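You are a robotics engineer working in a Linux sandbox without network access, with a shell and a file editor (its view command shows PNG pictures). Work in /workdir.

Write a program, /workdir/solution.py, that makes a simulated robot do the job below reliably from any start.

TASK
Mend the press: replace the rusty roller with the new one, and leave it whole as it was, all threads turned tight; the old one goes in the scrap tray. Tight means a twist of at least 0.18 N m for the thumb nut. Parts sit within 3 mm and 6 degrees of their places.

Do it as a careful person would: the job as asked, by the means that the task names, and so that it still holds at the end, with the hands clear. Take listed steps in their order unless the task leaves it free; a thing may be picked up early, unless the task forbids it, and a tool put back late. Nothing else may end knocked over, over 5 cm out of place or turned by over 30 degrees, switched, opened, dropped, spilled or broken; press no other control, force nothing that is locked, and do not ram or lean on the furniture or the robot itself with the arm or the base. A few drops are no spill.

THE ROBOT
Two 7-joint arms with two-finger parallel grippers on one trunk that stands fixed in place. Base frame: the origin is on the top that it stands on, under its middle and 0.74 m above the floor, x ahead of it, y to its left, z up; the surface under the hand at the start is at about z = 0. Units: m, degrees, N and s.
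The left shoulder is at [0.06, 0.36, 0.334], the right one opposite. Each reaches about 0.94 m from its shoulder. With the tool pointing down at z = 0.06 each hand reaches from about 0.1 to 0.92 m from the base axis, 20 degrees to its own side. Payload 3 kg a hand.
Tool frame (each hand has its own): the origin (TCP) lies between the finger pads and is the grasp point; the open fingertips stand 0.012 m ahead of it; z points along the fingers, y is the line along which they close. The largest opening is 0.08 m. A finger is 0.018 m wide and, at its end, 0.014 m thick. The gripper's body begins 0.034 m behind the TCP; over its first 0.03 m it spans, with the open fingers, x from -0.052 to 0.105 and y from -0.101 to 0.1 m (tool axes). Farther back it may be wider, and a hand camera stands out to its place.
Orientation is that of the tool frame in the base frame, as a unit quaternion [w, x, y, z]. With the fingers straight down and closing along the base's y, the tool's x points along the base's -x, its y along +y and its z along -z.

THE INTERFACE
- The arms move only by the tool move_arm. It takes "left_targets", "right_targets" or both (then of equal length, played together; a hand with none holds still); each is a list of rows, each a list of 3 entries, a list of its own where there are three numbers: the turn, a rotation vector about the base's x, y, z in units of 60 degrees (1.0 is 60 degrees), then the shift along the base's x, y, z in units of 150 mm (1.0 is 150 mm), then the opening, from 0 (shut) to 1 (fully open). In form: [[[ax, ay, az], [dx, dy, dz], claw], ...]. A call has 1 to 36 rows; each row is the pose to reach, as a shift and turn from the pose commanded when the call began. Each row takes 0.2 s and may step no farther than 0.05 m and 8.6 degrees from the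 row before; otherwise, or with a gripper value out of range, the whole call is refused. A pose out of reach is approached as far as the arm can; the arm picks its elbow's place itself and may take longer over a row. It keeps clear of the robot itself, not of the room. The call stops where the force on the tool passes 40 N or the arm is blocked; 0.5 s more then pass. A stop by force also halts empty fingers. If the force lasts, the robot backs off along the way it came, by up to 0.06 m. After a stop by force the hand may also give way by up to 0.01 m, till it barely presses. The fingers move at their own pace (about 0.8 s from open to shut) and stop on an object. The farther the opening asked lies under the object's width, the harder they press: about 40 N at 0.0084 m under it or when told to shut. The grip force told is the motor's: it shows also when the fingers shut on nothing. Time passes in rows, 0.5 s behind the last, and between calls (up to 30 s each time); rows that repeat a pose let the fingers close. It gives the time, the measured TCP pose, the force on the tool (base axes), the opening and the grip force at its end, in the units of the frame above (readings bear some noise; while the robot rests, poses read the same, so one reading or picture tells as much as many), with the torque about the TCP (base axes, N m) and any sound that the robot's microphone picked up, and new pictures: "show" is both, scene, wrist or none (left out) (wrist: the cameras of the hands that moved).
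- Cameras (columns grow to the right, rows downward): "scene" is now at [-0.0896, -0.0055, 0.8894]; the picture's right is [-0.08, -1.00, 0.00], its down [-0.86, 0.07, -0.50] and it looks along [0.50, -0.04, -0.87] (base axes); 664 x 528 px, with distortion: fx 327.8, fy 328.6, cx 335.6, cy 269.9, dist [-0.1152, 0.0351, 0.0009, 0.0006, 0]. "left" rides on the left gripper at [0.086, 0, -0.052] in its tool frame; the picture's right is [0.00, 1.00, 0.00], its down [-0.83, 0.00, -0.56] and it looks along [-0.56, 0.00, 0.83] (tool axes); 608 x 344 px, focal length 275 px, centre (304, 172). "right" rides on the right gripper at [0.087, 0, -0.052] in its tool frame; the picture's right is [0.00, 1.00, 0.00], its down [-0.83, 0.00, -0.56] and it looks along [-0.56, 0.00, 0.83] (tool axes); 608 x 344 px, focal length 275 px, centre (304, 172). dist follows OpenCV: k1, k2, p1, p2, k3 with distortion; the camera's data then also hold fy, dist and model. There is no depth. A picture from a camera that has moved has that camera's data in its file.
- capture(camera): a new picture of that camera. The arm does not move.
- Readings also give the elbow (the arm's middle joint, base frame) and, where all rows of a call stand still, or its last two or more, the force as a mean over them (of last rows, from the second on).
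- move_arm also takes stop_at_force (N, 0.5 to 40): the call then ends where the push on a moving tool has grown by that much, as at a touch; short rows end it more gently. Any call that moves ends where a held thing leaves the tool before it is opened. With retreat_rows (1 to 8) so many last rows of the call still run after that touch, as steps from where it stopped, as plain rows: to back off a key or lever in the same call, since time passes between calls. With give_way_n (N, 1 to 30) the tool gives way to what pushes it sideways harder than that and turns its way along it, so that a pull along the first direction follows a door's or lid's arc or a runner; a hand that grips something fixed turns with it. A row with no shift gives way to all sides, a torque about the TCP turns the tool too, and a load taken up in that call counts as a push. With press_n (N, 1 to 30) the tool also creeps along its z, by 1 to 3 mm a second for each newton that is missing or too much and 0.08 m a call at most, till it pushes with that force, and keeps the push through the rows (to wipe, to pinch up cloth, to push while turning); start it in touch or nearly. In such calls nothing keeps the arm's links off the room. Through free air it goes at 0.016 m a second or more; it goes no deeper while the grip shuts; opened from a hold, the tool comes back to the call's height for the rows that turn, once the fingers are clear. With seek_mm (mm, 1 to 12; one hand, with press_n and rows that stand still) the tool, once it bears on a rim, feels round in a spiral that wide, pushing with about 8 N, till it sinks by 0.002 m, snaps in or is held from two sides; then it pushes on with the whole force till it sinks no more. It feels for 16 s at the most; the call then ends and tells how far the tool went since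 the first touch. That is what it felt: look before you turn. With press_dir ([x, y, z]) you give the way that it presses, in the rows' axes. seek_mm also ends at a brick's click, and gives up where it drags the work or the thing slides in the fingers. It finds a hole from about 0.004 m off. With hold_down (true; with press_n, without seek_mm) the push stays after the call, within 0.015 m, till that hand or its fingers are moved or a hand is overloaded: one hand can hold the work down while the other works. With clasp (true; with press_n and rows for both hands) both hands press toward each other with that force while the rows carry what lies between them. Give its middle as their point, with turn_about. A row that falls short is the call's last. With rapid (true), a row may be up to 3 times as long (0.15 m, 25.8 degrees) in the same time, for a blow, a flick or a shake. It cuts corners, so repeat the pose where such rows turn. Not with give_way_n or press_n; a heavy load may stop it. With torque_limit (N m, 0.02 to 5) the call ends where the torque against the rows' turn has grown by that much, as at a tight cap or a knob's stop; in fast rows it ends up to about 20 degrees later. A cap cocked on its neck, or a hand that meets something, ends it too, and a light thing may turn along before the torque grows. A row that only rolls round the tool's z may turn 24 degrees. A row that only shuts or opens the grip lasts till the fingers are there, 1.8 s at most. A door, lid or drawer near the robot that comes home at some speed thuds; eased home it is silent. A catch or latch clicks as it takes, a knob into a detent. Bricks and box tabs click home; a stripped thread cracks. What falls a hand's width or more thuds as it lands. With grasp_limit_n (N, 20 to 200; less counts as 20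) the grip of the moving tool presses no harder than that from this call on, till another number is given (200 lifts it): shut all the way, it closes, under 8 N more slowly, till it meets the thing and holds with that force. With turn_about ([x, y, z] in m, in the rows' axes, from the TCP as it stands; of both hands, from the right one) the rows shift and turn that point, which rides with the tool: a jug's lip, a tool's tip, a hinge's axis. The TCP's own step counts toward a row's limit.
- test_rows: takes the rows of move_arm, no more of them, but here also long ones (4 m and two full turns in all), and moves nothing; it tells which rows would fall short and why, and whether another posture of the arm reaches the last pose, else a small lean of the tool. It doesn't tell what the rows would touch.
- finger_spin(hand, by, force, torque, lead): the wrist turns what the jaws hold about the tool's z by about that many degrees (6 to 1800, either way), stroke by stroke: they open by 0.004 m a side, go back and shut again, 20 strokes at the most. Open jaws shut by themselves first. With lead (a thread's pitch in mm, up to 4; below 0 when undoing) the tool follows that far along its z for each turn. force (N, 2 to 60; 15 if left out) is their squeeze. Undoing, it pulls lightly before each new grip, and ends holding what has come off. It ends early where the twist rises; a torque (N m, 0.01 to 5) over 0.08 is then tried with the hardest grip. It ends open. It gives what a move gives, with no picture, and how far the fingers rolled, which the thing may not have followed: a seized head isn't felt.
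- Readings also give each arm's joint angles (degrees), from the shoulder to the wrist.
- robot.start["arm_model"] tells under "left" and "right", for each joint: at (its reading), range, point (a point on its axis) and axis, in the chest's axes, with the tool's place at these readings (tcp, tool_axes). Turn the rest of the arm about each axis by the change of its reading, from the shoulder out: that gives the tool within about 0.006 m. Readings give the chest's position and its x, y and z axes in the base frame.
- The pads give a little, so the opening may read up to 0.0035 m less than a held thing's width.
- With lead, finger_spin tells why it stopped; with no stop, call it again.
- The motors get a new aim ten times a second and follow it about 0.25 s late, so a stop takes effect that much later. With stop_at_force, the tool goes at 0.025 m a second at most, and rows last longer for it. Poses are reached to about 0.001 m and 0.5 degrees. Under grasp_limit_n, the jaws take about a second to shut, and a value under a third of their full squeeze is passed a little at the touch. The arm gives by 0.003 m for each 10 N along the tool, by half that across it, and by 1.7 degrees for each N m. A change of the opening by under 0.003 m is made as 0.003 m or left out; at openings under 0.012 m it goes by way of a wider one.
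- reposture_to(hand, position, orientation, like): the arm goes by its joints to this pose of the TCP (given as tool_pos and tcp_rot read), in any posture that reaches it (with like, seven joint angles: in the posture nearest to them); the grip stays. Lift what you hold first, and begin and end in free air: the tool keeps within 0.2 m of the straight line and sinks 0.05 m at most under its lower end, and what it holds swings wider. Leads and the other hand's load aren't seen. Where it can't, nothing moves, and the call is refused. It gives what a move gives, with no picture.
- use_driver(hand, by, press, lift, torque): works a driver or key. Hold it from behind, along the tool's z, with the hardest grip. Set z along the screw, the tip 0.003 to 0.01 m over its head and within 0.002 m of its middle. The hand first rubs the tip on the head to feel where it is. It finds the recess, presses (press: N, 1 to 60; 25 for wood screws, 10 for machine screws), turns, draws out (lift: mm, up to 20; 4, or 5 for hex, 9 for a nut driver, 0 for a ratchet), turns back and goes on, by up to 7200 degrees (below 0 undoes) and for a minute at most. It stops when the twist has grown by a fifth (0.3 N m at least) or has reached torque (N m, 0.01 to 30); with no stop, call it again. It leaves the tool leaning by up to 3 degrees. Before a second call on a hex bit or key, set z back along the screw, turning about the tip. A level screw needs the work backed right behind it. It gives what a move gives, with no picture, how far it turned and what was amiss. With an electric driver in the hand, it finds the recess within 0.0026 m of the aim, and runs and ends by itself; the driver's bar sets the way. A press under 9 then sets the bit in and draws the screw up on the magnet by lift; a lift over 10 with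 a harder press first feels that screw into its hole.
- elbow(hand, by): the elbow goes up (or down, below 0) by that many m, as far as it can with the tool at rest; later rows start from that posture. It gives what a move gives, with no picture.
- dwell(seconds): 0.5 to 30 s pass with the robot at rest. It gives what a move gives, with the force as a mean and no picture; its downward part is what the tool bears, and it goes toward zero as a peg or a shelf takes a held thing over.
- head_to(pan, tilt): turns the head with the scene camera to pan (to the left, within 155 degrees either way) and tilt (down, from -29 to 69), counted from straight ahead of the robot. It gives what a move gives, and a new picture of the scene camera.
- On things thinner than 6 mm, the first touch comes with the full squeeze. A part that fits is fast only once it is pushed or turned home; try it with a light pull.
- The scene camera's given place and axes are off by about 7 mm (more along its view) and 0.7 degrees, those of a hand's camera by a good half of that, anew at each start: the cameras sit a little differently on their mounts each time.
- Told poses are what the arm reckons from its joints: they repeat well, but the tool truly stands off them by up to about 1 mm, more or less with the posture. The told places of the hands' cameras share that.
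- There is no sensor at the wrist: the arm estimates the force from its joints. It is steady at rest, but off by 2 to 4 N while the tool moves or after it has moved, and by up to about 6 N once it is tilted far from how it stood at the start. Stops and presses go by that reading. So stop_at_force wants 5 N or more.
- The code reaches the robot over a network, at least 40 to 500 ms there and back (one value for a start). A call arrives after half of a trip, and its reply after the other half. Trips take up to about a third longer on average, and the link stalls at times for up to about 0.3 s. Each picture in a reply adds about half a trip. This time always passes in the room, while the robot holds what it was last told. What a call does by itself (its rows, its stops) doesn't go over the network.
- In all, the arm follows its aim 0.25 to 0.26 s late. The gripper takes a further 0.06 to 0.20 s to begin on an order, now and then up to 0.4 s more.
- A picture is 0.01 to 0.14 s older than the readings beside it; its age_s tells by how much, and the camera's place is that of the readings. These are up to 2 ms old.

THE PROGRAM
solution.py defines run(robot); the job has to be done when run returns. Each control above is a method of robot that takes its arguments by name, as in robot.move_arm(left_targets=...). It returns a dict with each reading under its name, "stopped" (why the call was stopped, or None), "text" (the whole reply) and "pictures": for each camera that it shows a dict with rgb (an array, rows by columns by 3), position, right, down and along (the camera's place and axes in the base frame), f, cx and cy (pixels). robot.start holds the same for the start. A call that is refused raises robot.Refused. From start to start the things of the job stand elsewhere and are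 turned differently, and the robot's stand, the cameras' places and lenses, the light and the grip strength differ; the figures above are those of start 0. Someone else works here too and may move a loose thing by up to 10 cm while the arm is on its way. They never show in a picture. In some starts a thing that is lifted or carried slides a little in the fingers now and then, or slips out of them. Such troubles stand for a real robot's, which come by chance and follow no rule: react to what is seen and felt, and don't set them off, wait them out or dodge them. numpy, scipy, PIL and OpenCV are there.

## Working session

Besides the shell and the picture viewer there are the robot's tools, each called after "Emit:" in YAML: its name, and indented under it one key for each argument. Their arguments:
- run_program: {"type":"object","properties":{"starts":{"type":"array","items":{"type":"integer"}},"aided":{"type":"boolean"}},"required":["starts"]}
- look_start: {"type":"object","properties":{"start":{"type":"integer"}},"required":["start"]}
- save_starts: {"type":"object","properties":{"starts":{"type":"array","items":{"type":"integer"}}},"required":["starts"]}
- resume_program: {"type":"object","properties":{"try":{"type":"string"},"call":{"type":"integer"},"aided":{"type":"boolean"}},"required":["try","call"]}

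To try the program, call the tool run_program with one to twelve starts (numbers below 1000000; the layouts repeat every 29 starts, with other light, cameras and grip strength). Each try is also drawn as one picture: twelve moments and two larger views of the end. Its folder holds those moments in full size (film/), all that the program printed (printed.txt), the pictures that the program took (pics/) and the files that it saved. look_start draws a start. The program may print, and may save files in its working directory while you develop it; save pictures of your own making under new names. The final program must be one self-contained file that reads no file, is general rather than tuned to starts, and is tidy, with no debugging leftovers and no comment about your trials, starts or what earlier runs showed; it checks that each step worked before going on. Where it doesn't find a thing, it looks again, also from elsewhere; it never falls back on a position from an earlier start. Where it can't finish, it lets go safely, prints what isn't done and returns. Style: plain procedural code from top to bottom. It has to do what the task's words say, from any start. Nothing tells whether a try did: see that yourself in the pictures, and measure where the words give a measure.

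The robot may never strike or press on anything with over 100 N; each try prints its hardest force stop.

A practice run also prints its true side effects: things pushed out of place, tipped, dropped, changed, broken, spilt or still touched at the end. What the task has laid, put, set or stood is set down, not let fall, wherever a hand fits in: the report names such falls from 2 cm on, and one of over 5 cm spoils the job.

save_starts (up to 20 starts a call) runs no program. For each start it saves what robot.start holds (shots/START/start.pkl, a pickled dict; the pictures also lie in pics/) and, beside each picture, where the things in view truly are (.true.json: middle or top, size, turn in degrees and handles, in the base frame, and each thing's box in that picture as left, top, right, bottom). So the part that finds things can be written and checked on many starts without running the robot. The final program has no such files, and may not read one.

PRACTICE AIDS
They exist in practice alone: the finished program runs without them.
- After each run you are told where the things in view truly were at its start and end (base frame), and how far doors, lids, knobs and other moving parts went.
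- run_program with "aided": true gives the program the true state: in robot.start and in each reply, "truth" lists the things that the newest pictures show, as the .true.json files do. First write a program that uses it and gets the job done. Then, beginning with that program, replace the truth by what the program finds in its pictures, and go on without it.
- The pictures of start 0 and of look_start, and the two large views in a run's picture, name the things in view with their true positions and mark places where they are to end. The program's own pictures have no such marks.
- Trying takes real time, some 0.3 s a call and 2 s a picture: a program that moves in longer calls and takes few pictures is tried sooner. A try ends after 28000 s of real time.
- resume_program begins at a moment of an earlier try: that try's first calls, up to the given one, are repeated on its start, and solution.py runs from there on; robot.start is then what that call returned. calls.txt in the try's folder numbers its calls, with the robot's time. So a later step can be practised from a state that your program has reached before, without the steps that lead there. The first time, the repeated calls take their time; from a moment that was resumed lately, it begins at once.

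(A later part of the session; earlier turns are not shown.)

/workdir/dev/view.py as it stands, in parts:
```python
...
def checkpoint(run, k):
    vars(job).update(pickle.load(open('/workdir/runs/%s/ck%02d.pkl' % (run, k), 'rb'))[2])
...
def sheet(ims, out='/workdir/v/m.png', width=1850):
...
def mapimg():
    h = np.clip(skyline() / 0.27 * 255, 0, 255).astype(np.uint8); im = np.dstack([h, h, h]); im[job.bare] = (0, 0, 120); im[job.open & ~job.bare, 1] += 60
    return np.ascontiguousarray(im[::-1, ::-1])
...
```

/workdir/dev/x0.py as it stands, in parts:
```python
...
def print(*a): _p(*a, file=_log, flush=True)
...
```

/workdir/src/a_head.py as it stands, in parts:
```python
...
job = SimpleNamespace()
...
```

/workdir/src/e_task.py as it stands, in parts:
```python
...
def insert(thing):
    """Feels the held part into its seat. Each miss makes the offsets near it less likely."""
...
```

```bash
cd /workdir; awk '/===== 6 /{p=1} p' runs/023_start44/log.txt | cut -c1-230 | head -130
```

```text
  640.8 #151  ===== 6 take_off right bearing block real 989
  644.1 #153  reposture [16.3, -21.7, 53.4, 137.1, 20.3, 58.3, -33.3] [51.0, -28.2, 0.7, 142.8, 0.2, 65.4, -45.3] None
  646.7 #154  grip [0.0 0.0 23.0|-0.0 0.0 180.0] 0.021 tool [304.4 -109.6 132.4|-0.1 0.0 180.0]
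  655.0 #157  there press True [305.9 -50.2 9.4|-0.1 0.0 0.0] err(0.9 -0.2 0.4) yaw-90 tilt0/0 0.73 0.74 0.23 0.05
  662.8 #160  jaws 0.0202 [306.3 -110.1 132.2|-0.0 0.1 179.9] [0.7, -1.9, -0.3] [66.2, -9.2, -23.0, 164.9, -8.7, 23.9, -128.6]
  666.3 #162  hold [-1.2 0.2 23.5|0.1 -0.9 -179.8] err(-0.7 -0.1 -0.8) yaw-90 tilt0/1 0.76
  666.3 #163  parking [384.0 -260.0 9.4|-90.2 -0.1 0.2]
  673.4 #166  !! move_arm stopped in row 7 (right hand): the held thing left the tool; the commanded pose is now the measured one [] [36.2, 6.7, -16.6, 165.5, 6.6, 8.5, -76.9]
  675.7 #166  XX Setback the right bearing block slipped out of the fingers
  675.7 #166  find right bearing block
  685.0 #170    search right bearing block 1 0.64 [382.3 -247.0 18.9|-9.5 78.9 63.5] err(1.5 2.5 -0.2) yaw-180 tilt0/85
  713.4 #184    search right bearing block 3 0.71 [383.9 -260.4 35.9|89.4 -1.1 -179.8] err(-0.2 -0.2 4.9) yaw-180 tilt0/179
  713.4 #184    search right bearing block 3 0.80 [383.8 -259.9 8.6|89.5 -1.0 0.1] err(-0.2 -0.0 -0.4) yaw-180 tilt0/1
  713.4 #184    search right bearing block 3 0.79 [383.8 -259.8 8.6|89.5 -1.1 0.1] err(-0.2 -0.0 -0.4) yaw-180 tilt0/1
  713.4 #184  -> [383.8 -259.8 8.6|-90.5 1.0 -0.1] err(-0.2 -0.0 -0.4) yaw-180 tilt0/1
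  731.5 #188  there press True [305.1 -49.3 9.4|-0.2 0.0 0.0] err(0.1 0.7 0.4) yaw-90 tilt0/0 0.73 0.73 0.73 0.02
  731.5 #189  grip [-0.0 0.0 23.0|180.0 0.0 180.0] 0.021 tool [383.9 -260.3 31.6|-90.5 1.0 179.9]
  742.1 #192  there right bearing block True [383.8 -259.8 8.6|90.0 -1.0 0.1] err(-0.2 0.0 -0.4) yaw-180 tilt0/1 0.94 0.94 0.29 0.94
  749.3 #195  jaws 0.0202 [384.3 -260.0 31.2|-89.8 1.1 -179.9] [0.2, -3.4, -0.9] [28.1, 15.0, -2.8, 162.3, 35.1, 2.7, -99.8]
  752.7 #197  hold [-0.5 0.2 22.7|180.0 1.2 179.9] err(-0.0 1.2 -0.5) yaw-180 tilt0/2 0.90
  752.7 #198  parking [392.0 -324.0 9.4|89.9 -0.2 -0.1]
  761.3 #202  hold [0.3 0.0 22.4|-179.9 -1.3 179.6] err(-0.0 -0.2 -0.1) yaw180 tilt2/2 0.80
  767.9 #205  jaws 0.0292 [392.9 -323.7 31.2|-89.8 1.1 179.6] [-0.4, -0.9, -1.3] [19.6, 14.7, -4.7, 162.4, 38.0, 3.8, -113.0]
  772.7 #208  there right bearing block True [392.6 -324.3 9.4|89.1 -0.2 -0.1] err(-0.5 -0.4 0.4) yaw-180 tilt0/0 0.91 0.91 0.58 0.23
  772.7 #208  ===== 7 take_off left bearing block real 1151
  772.7 #209  grip [0.0 0.0 23.0|-0.0 0.0 180.0] 0.021 tool [305.2 10.7 132.4|-0.2 0.0 180.0]
  782.9 #213  there press True [305.3 -49.7 9.4|-0.3 0.0 0.0] err(0.3 0.3 0.4) yaw-90 tilt0/0 0.78 0.78 0.11 0.00
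  790.3 #216  jaws 0.0202 [305.6 10.5 132.4|-0.5 0.1 -179.9] [-0.6, -0.5, -0.2] [64.2, 4.5, -7.5, 148.2, 1.6, 27.3, -124.2]
  793.7 #218  hold [0.2 0.2 23.2|0.0 1.5 -179.7] err(0.4 -0.1 0.1) yaw-90 tilt0/1 0.82
  793.7 #219  parking [200.1 187.9 9.5|-90.4 -0.5 0.3]
  796.3 #221  !! move_arm stopped in row 8 (right hand): the held thing left the tool; the commanded pose is now the measured one [] [66.2, 1.8, -1.2, 139.6, 0.1, 38.6, -79.7]
  796.3 #221  SOUND ['heard: thud']
  798.6 #221  XX Setback the left bearing block slipped out of the fingers
  798.6 #221  find left bearing block
  807.1 #225    search left bearing block 1 0.82 [375.5 72.1 28.6|168.7 0.7 -177.6] err(1.5 0.6 -2.4) yaw79 tilt180/178
  833.1 #239    search left bearing block 3 0.83 [373.7 71.1 31.5|169.0 -0.4 -179.1] err(-0.4 -0.0 0.5) yaw79 tilt180/179
  833.1 #239    search left bearing block 3 0.83 [373.7 71.0 31.6|168.9 -0.5 -179.6] err(-0.4 -0.1 0.6) yaw79 tilt180/179
  833.1 #239    search left bearing block 3 0.83 [373.7 71.0 31.6|168.9 -0.5 -179.5] err(-0.4 -0.1 0.6) yaw79 tilt180/179
  833.1 #239  -> [373.7 71.0 31.6|168.9 -0.5 -179.5] err(-0.4 -0.1 0.6) yaw79 tilt180/179
  852.8 #243  there press True [305.2 -49.8 9.4|-0.2 0.0 0.0] err(0.2 0.2 0.4) yaw-90 tilt0/0 0.74 0.74 0.10 0.74
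  852.8 #244  grip [-0.0 -6.0 2.2|90.0 -3.6 -0.0] 0.0240000000000013 tool [372.6 65.1 29.5|79.0 4.2 -179.5]
  869.3 #248  there left bearing block True [374.2 71.2 31.6|168.5 -0.5 -179.5] err(0.1 0.1 0.6) yaw79 tilt180/179 0.75 0.74 0.25 0.65
  876.5 #251  jaws 0.023 [373.3 65.3 29.1|78.8 4.1 -179.4] [0.1, -1.1, -0.2] [48.0, 30.6, 5.1, 126.9, -8.5, 26.9, -198.6]
  880.0 #253  hold [4.7 -0.1 -1.6|-90.0 -0.3 -6.6] err(-0.3 -0.6 -0.6) yaw80 tilt180/178 0.78
  880.0 #254  parking [215.1 -43.9 30.7|89.6 0.2 126.4]
  893.5 #258  hold [5.1 -0.1 -1.8|-90.0 -0.2 -6.8] err(0.4 0.4 -0.7) yaw1 tilt129/126 0.77
  899.9 #261  jaws 0.032 [212.8 -44.3 25.0|-0.5 -47.0 -179.9] [0.9, 1.0, -1.3] [55.6, 21.5, 21.7, 154.0, -98.2, 53.5, -9.2]
  899.9 #262  !! move_arm None ["right hand out of reach, approached as far as the arm can: row 5 (row 5: the arm would meet the robot's body; short by 0.005 m and 0.0 degrees)"] [56.3, 18.8, 23.4, 155.3, -94.7, 53.3, -10.5]
  901.8 #262  XX Setback the arm fell short
  904.7 #264  reposture [67.0, -37.8, 18.0, 164.4, -45.4, 54.5, -69.4] [51.0, -28.2, 0.5, 142.8, 0.4, 65.4, -45.1] None
  912.4 #268  there press True [305.4 -50.2 9.4|-0.3 0.0 0.0] err(0.4 -0.2 0.4) yaw-90 tilt0/0 0.71 0.71 0.71 0.07
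  912.4 #269  grip [-0.0 1.2 -3.7|90.0 -25.1 0.0] 0.01499999999999748 tool [212.7 -44.3 33.9|-0.2 -28.5 179.8]
  925.1 #272  there left bearing block True [208.9 -44.3 30.7|88.8 0.2 126.4] err(1.7 0.5 5.2) yaw180 tilt90/126 0.07 0.59 0.35 0.25
  932.2 #275  jaws 0.023 [207.0 -43.9 33.6|-1.0 -28.5 179.9] [-0.1, 0.8, -1.7] [44.0, 16.0, 22.4, 155.3, -94.5, 32.1, -22.1]
  933.9 #276  jaws 0.0302 [207.1 -43.9 33.6|-1.0 -28.5 179.9] [-0.1, 1.0, -1.7] [44.0, 16.0, 22.4, 155.3, -94.6, 32.1, -22.1]
  937.6 #278  XX Setback the fingers did not get the left bearing block
  937.6 #278  find left bearing block
  960.0 #285    search left bearing block 1 0.81 [205.1 -45.3 17.4|-90.1 0.1 -90.7] err(0.1 -1.3 -1.8) yaw180 tilt90/91
  992.3 #300    search left bearing block 3 0.86 [204.6 -44.5 19.3|-90.9 -0.7 -90.3] err(-0.4 -0.7 0.2) yaw180 tilt90/90
  992.3 #300    search left bearing block 3 0.86 [204.6 -44.5 19.3|-90.8 -0.7 -90.4] err(-0.4 -0.7 0.2) yaw180 tilt90/90
  992.3 #300    search left bearing block 3 0.86 [204.6 -44.5 19.3|-90.9 -0.7 -90.3] err(-0.4 -0.7 0.2) yaw180 tilt90/90
  992.3 #300  -> [204.6 -44.5 19.3|89.1 0.8 90.3] err(-0.4 -0.7 0.2) yaw180 tilt90/90
 1011.0 #304  there press True [304.8 -49.6 9.4|0.1 0.0 0.0] err(-0.2 0.4 0.4) yaw-90 tilt0/0 0.83 0.83 0.10 0.07
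 1011.0 #305  grip [-0.0 12.1 7.6|90.0 -59.9 0.0] 0.024000000000003227 tool [212.3 -44.5 31.3|-0.4 -29.8 179.1]
 1023.4 #308  there left bearing block True [204.9 -44.1 19.3|89.5 0.8 90.3] err(-0.1 -0.2 0.2) yaw180 tilt90/90 0.67 0.66 0.68 0.68
 1030.7 #311  jaws 0.023 [212.8 -44.8 31.2|-0.0 -29.8 179.2] [1.8, 0.1, 2.9] [57.4, 22.6, 14.4, 142.6, -85.2, 33.1, -29.4]
 1034.1 #313  hold [-11.3 -0.1 4.9|-89.6 0.3 -59.3] err(1.2 0.1 2.0) yaw101 tilt90/91 0.73
 1034.1 #314  test: left hand would fall short: row 7 (row 7: the arm would meet the other arm; short by 0.007 m and 1.0 degrees; another posture of the arm reaches the last pose)
 1034.1 #315  test: left hand would fall short: row 7, 8 (row 7: the arm would meet the other arm; short by 0.016 m and 2.0 degrees; another posture of the arm reaches the last pose)
 1034.1 #316  parking [205.6 -148.0 17.3|90.1 -0.5 70.7]
 1043.9 #320  hold [-14.0 -0.3 6.5|-89.4 -0.0 -57.2] err(-0.4 -0.3 1.9) yaw-179 tilt72/73 0.78
 1050.2 #323  jaws 0.032 [208.7 -148.7 33.8|0.0 -52.1 -179.7] [2.0, 0.3, 4.1] [68.9, 36.3, 17.8, 122.7, -83.8, 62.6, -26.6]
 1052.5 #325  !! move_arm None ["left hand out of reach, approached as far as the arm can: row 2 (row 2: the arm would meet the robot's body; short by 0.017 m and 0.0 degrees)"] [70.5, 32.7, 20.6, 124.4, -79.3, 65.0, -27.8]
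 1053.8 #325  XX Setback the arm fell short
 1053.8 #326  !! move_arm None ['left hand out of reach, approached as far as the arm can: row 6 (row 6: the arm would meet the other arm; short by 0.024 m and 0.0 degrees)'] [66.4, 11.2, 25.9, 129.6, -65.7, 66.5, -44.7]
 1056.0 #326  XX Setback the arm fell short
 1056.0 #327  !! move_arm None ['left hand out of reach, approached as far as the arm can: row 1 (row 1: the arm would meet the other arm; short by 0.013 m and 0.0 degrees)'] [66.4, 11.1, 25.9, 129.6, -65.7, 66.7, -44.8]
 1057.1 #327  XX Setback the arm fell short
 1057.1 #328  !! move_arm None ['left hand out of reach, approached as far as the arm can: row 1 (row 1: the arm would meet the other arm; short by 0.013 m and 0.0 degrees)'] [66.4, 11.0, 25.9, 129.6, -65.6, 66.7, -44.9]
 1058.2 #328  XX Setback the arm fell short
 1060.1 #330  reposture [62.4, -4.3, 24.3, 134.8, -59.3, 63.2, -57.6] [55.1, -13.3, 3.7, 129.1, 1.1, 64.2, -45.7] None
 1067.7 #334  there press True [304.9 -50.0 9.4|0.1 0.0 0.0] err(-0.1 0.0 0.4) yaw-90 tilt0/0 0.83 0.83 0.83 0.11
 1067.7 #335  grip [-0.0 -10.5 12.3|64.6 -85.8 -153.2] 0.024421636679509095 tool [213.3 -148.6 31.4|-1.9 -15.5 -177.6]
 1079.5 #338  there left bearing block True [209.0 -148.2 17.3|-90.7 0.5 -70.7] err(-1.6 0.6 2.0) yaw-179 tilt90/71 0.53 0.36 0.28 0.42
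 1086.8 #341  jaws 0.023 [217.6 -148.7 31.2|-2.6 -15.5 -177.6] [2.0, 0.7, 2.7] [68.4, 30.4, 4.6, 127.1, -44.0, 26.0, -69.6]
 1090.3 #343  hold [-11.3 0.9 12.1|88.4 1.7 90.0] err(0.1 0.1 0.2) yaw81 tilt90/75 0.66
 1090.3 #344  test: left hand would fall short: row 6, 7, 8, 9 (row 6: the arm would meet the other arm; short by 0.004 m and 4.0 degrees; another posture of the arm reaches the last pose)
 1090.3 #345  test: left hand would fall short: row 5, 6, 7, 8, 9 (row 5: the arm would meet the other arm; short by 0.005 m and 4.0 degrees; no clear posture reaches the last pose from here; it does with the tool turned
 1090.3 #346  parking [225.1 -164.3 14.3|-90.2 -2.3 -39.0]
 1100.4 #350  hold [-11.3 0.9 11.6|88.8 2.1 86.8] err(0.2 0.1 -0.5) yaw175 tilt54/42 0.71
 1107.4 #353  jaws 0.032 [222.5 -164.1 28.4|1.1 -54.2 179.8] [1.0, 1.2, 5.7] [79.8, 38.1, 5.9, 118.8, -79.9, 59.0, -27.5]
 1111.1 #355  find left bearing block
 1111.1 #356    test: left hand would fall short: row 1, 2, 3, 4, 5, 6, 7, 8, 9 (row 1: the arm would meet the other arm; short by 0.094 m and 0.0 degrees; another posture of the arm reaches the last pose)
 1111.1 #357    test: left hand would fall short: row 1, 2, 3, 4, 5, 6, 7, 8, 9 (row 1: the arm would meet the other arm; short by 0.094 m and 0.0 degrees; another posture of the arm reaches the last pose)
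 1111.1 #358    test: left hand would fall short: row 1, 2, 3, 4, 5, 6, 7, 8, 9 (row 1: the arm would meet the other arm; short by 0.094 m and 0.0 degrees; another posture of the arm reaches the last pose)
 1111.1 #359    test: left hand would fall short: row 1, 2, 3, 4, 5, 6, 7, 8, 9 (row 1: the arm would meet the other arm; short by 0.094 m and 0.0 degrees; another posture of the arm reaches the last pose)
 1111.1 #360    test: left hand would fall short: row 1, 2, 3, 4, 5, 6, 7, 8, 9 (row 1: the arm would meet the other arm; short by 0.094 m and 0.0 degrees; another posture of the arm reaches the last pose)
 1111.1 #361    test: left hand would fall short: row 1, 2, 3, 4, 5, 6, 7, 8, 9 (row 1: the arm would meet the other arm; short by 0.094 m and 0.0 degrees; another posture of the arm reaches the last pose)
 1111.1 #362    test: left hand would fall short: row 1, 2, 3, 4, 5, 6, 7, 8, 9 (row 1: the arm would meet the other arm; short by 0.094 m and 0.0 degrees; another posture of the arm reaches the last pose)
 1111.1 #363    test: left hand would fall short: row 1, 2, 3, 4, 5, 6, 7, 8, 9 (row 1: the arm would meet the other arm; short by 0.094 m and 0.0 degrees; another posture of the arm reaches the last pose)
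 1111.1 #364    test: left hand would fall short: row 1, 2, 3, 4, 5, 6, 7, 8, 9 (row 1: the arm would meet the other arm; short by 0.094 m and 0.0 degrees; another posture of the arm reaches the last pose)
 1111.1 #365    test: left hand would fall short: row 1, 2, 3, 4, 5, 6, 7, 8, 9 (row 1: the arm would meet the other arm; short by 0.164 m and 0.0 degrees; another posture of the arm reaches the last pose)
 1111.1 #366    test: left hand would fall short: row 1, 2, 3, 4, 5, 6, 7, 8, 9 (row 1: the arm would meet the other arm; short by 0.164 m and 0.0 degrees; another posture of the arm reaches the last pose)
 1111.1 #367    test: left hand would fall short: row 1, 2, 3, 4, 5, 6, 7, 8, 9 (row 1: the arm would meet the other arm; short by 0.164 m and 0.0 degrees; another posture of the arm reaches the last pose)
 1111.1 #368    test: left hand would fall short: row 1, 2, 3, 4, 5, 6, 7, 8, 9 (row 1: the arm would meet the other arm; short by 0.164 m and 0.0 degrees; another posture of the arm reaches the last pose)
 1111.1 #369    test: left hand would fall short: row 1, 2, 3, 4, 5, 6, 7, 8, 9 (row 1: the arm would meet the other arm; short by 0.164 m and 0.0 degrees; another posture of the arm reaches the last pose)
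 1111.1 #370    test: left hand would fall short: row 1, 2, 3, 4, 5, 6, 7, 8, 9 (row 1: the arm would meet the other arm; short by 0.164 m and 0.0 degrees; another posture of the arm reaches the last pose)
 1111.1 #371    test: left hand would fall short: row 1, 2, 3, 4, 5, 6, 7, 8, 9 (row 1: the arm would meet the other arm; short by 0.164 m and 0.0 degrees; another posture of the arm reaches the last pose)
 1111.1 #372    test: left hand would fall short: row 1, 2, 3, 4, 5, 6, 7, 8, 9 (row 1: the arm would meet the other arm; short by 0.164 m and 0.0 degrees; another posture of the arm reaches the last pose)
 1111.1 #373    test: left hand would fall short: row 1, 2, 3, 4, 5, 6, 7, 8, 9 (row 1: the arm would meet the other arm; short by 0.164 m and 0.0 degrees; another posture of the arm reaches the last pose)
 1111.1 #374    test: left hand would fall short: row 1, 2, 3, 4, 5, 6, 7, 8, 9 (row 1: the arm would meet the other arm; short by 0.231 m and 0.0 degrees; another posture of the arm reaches the last pose)
 1111.1 #375    test: left hand would fall short: row 1, 2, 3, 4, 5, 6, 7, 8, 9 (row 1: the arm would meet the other arm; short by 0.231 m and 0.0 degrees; another posture of the arm reaches the last pose)
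 1111.1 #376    test: left hand would fall short: row 1, 2, 3, 4, 5, 6, 7, 8, 9 (row 1: the arm would meet the other arm; short by 0.231 m and 0.0 degrees; another posture of the arm reaches the last pose)
 1111.1 #377    test: left hand would fall short: row 1, 2, 3, 4, 5, 6, 7, 8, 9 (row 1: the arm would meet the other arm; short by 0.231 m and 0.0 degrees; another posture of the arm reaches the last pose)
 1111.1 #378    test: left hand would fall short: row 1, 2, 3, 4, 5, 6, 7, 8, 9 (row 1: the arm would meet the other arm; short by 0.231 m and 0.0 degrees; another posture of the arm reaches the last pose)
 1111.1 #379    test: left hand would fall short: row 1, 2, 3, 4, 5, 6, 7, 8, 9 (row 1: the arm would meet the other arm; short by 0.231 m and 0.0 degrees; another posture of the arm reaches the last pose)
 1111.1 #380    test: left hand would fall short: row 1, 2, 3, 4, 5, 6, 7, 8, 9 (row 1: the arm would meet the other arm; short by 0.231 m and 0.0 degrees; another posture of the arm reaches the last pose)
 1111.1 #381    test: left hand would fall short: row 1, 2, 3, 4, 5, 6, 7, 8, 9 (row 1: the arm would meet the other arm; short by 0.231 m and 0.0 degrees; another posture of the arm reaches the last pose)
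 1111.1 #382    test: left hand would fall short: row 1, 2, 3, 4, 5, 6, 7, 8, 9 (row 1: the arm would meet the other arm; short by 0.231 m and 0.0 degrees; another posture of the arm reaches the last pose)
 1111.1 #383    test: left hand would fall short: row 1, 2, 3, 4, 5, 6, 7, 8, 9 (row 1: the arm would meet the other arm; short by 0.056 m and 0.0 degrees; another posture of the arm reaches the last pose)
 1111.1 #384    test: left hand would fall short: row 1, 2, 3, 4, 5, 6, 7, 8, 9 (row 1: the arm would meet the other arm; short by 0.056 m and 0.0 degrees; another posture of the arm reaches the last pose)
 1111.1 #385    test: left hand would fall short: row 1, 2, 3, 4, 5, 6, 7, 8, 9 (row 1: the arm would meet the other arm; short by 0.056 m and 0.0 degrees; another posture of the arm reaches the last pose)
 1111.1 #386    test: left hand would fall short: row 1, 2, 3, 4, 5, 6, 7, 8, 9 (row 1: the arm would meet the other arm; short by 0.056 m and 0.0 degrees; another posture of the arm reaches the last pose)
 1111.1 #387    test: left hand would fall short: row 1, 2, 3, 4, 5, 6, 7, 8, 9 (row 1: the arm would meet the other arm; short by 0.056 m and 0.0 degrees; another posture of the arm reaches the last pose)
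 1111.1 #388    test: left hand would fall short: row 1, 2, 3, 4, 5, 6, 7, 8, 9 (row 1: the arm would meet the other arm; short by 0.056 m and 0.0 degrees; another posture of the arm reaches the last pose)
 1111.1 #389    test: left hand would fall short: row 1, 2, 3, 4, 5, 6, 7, 8, 9 (row 1: the arm would meet the other arm; short by 0.056 m and 0.0 degrees; another posture of the arm reaches the last pose)
 1111.1 #390    test: left hand would fall short: row 1, 2, 3, 4, 5, 6, 7, 8, 9 (row 1: the arm would meet the other arm; short by 0.056 m and 0.0 degrees; another posture of the arm reaches the last pose)
 1111.1 #391    test: left hand would fall short: row 1, 2, 3, 4, 5, 6, 7, 8, 9 (row 1: the arm would meet the other arm; short by 0.056 m and 0.0 degrees; another posture of the arm reaches the last pose)
 1111.1 #392    test: left hand would fall short: row 1, 2, 3, 4, 5, 6, 7, 8, 9 (row 1: the arm would meet the other arm; short by 0.123 m and 0.0 degrees; another posture of the arm reaches the last pose)
 1111.1 #393    test: left hand would fall short: row 1, 2, 3, 4, 5, 6, 7, 8, 9 (row 1: the arm would meet the other arm; short by 0.123 m and 0.0 degrees; another posture of the arm reaches the last pose)
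```

View /workdir/runs/023_start44/film.png

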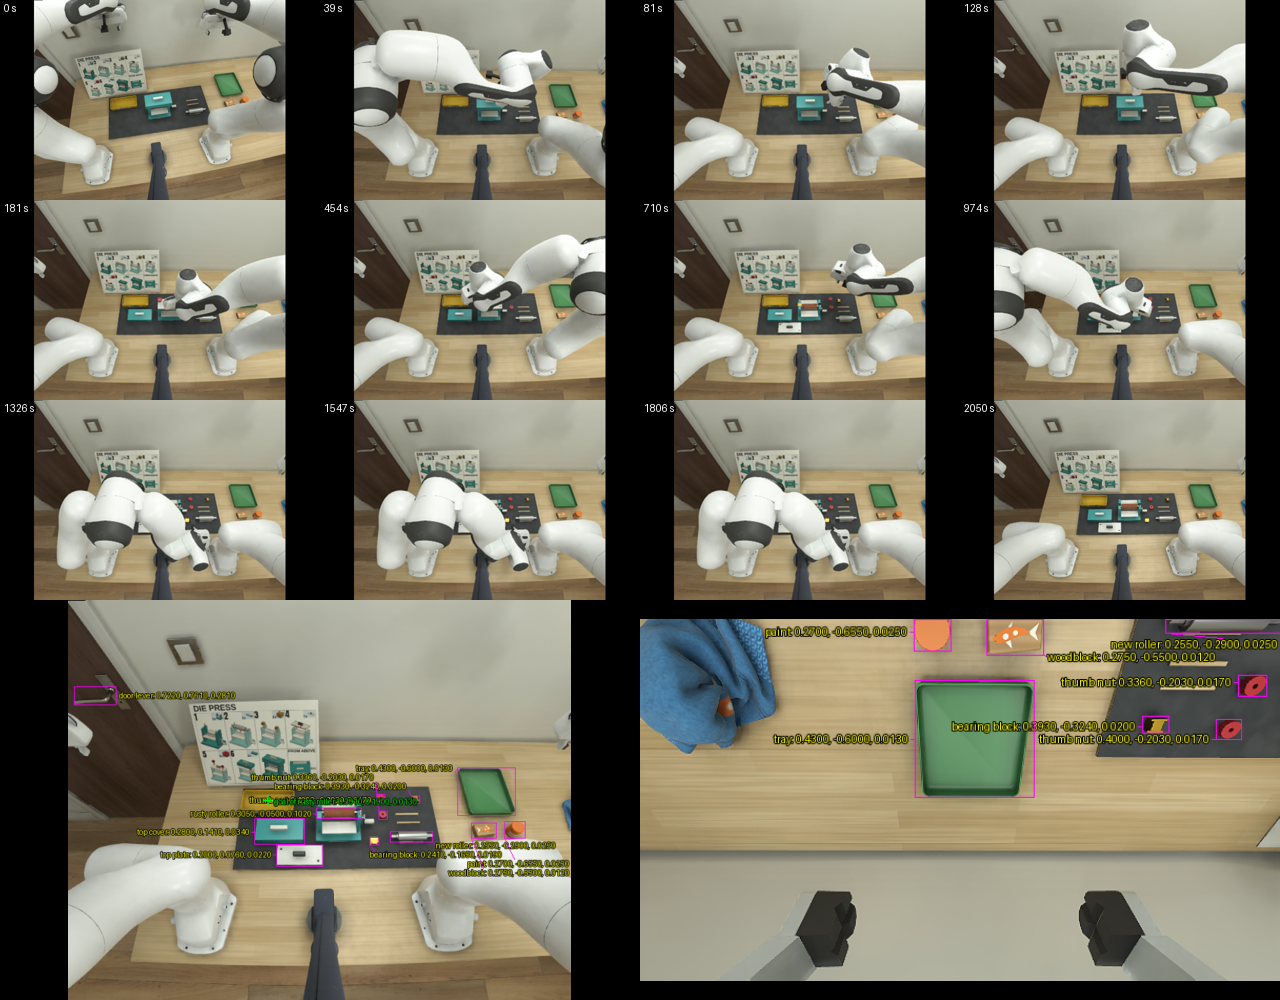

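```bash
cd /workdir && cat > /tmp/t.py <<'EOF'
import sys; sys.path.insert(0,'/workdir/dev')
from view import *
ims=[]
for r,k in (('023_start44',7),('021_start41',10),('021_start42',10),('021_start45',10),('021_start38',10)):
    checkpoint(r,k); im=mapimg(); 
    ims.append(cv2.resize(im[40:260,40:410],None,fx=1.6,fy=1.6,interpolation=0))
print(job.arms['right']['range'])
sheet(ims)
EOF
python3 /tmp/t.py
```

```text
[[-164.0, 164.0], [-99.0, 99.0], [-164.0, 164.0], [6.0, 174.0], [-164.0, 164.0], [-33.0, 179.0], [-209.0, 119.0]]
```

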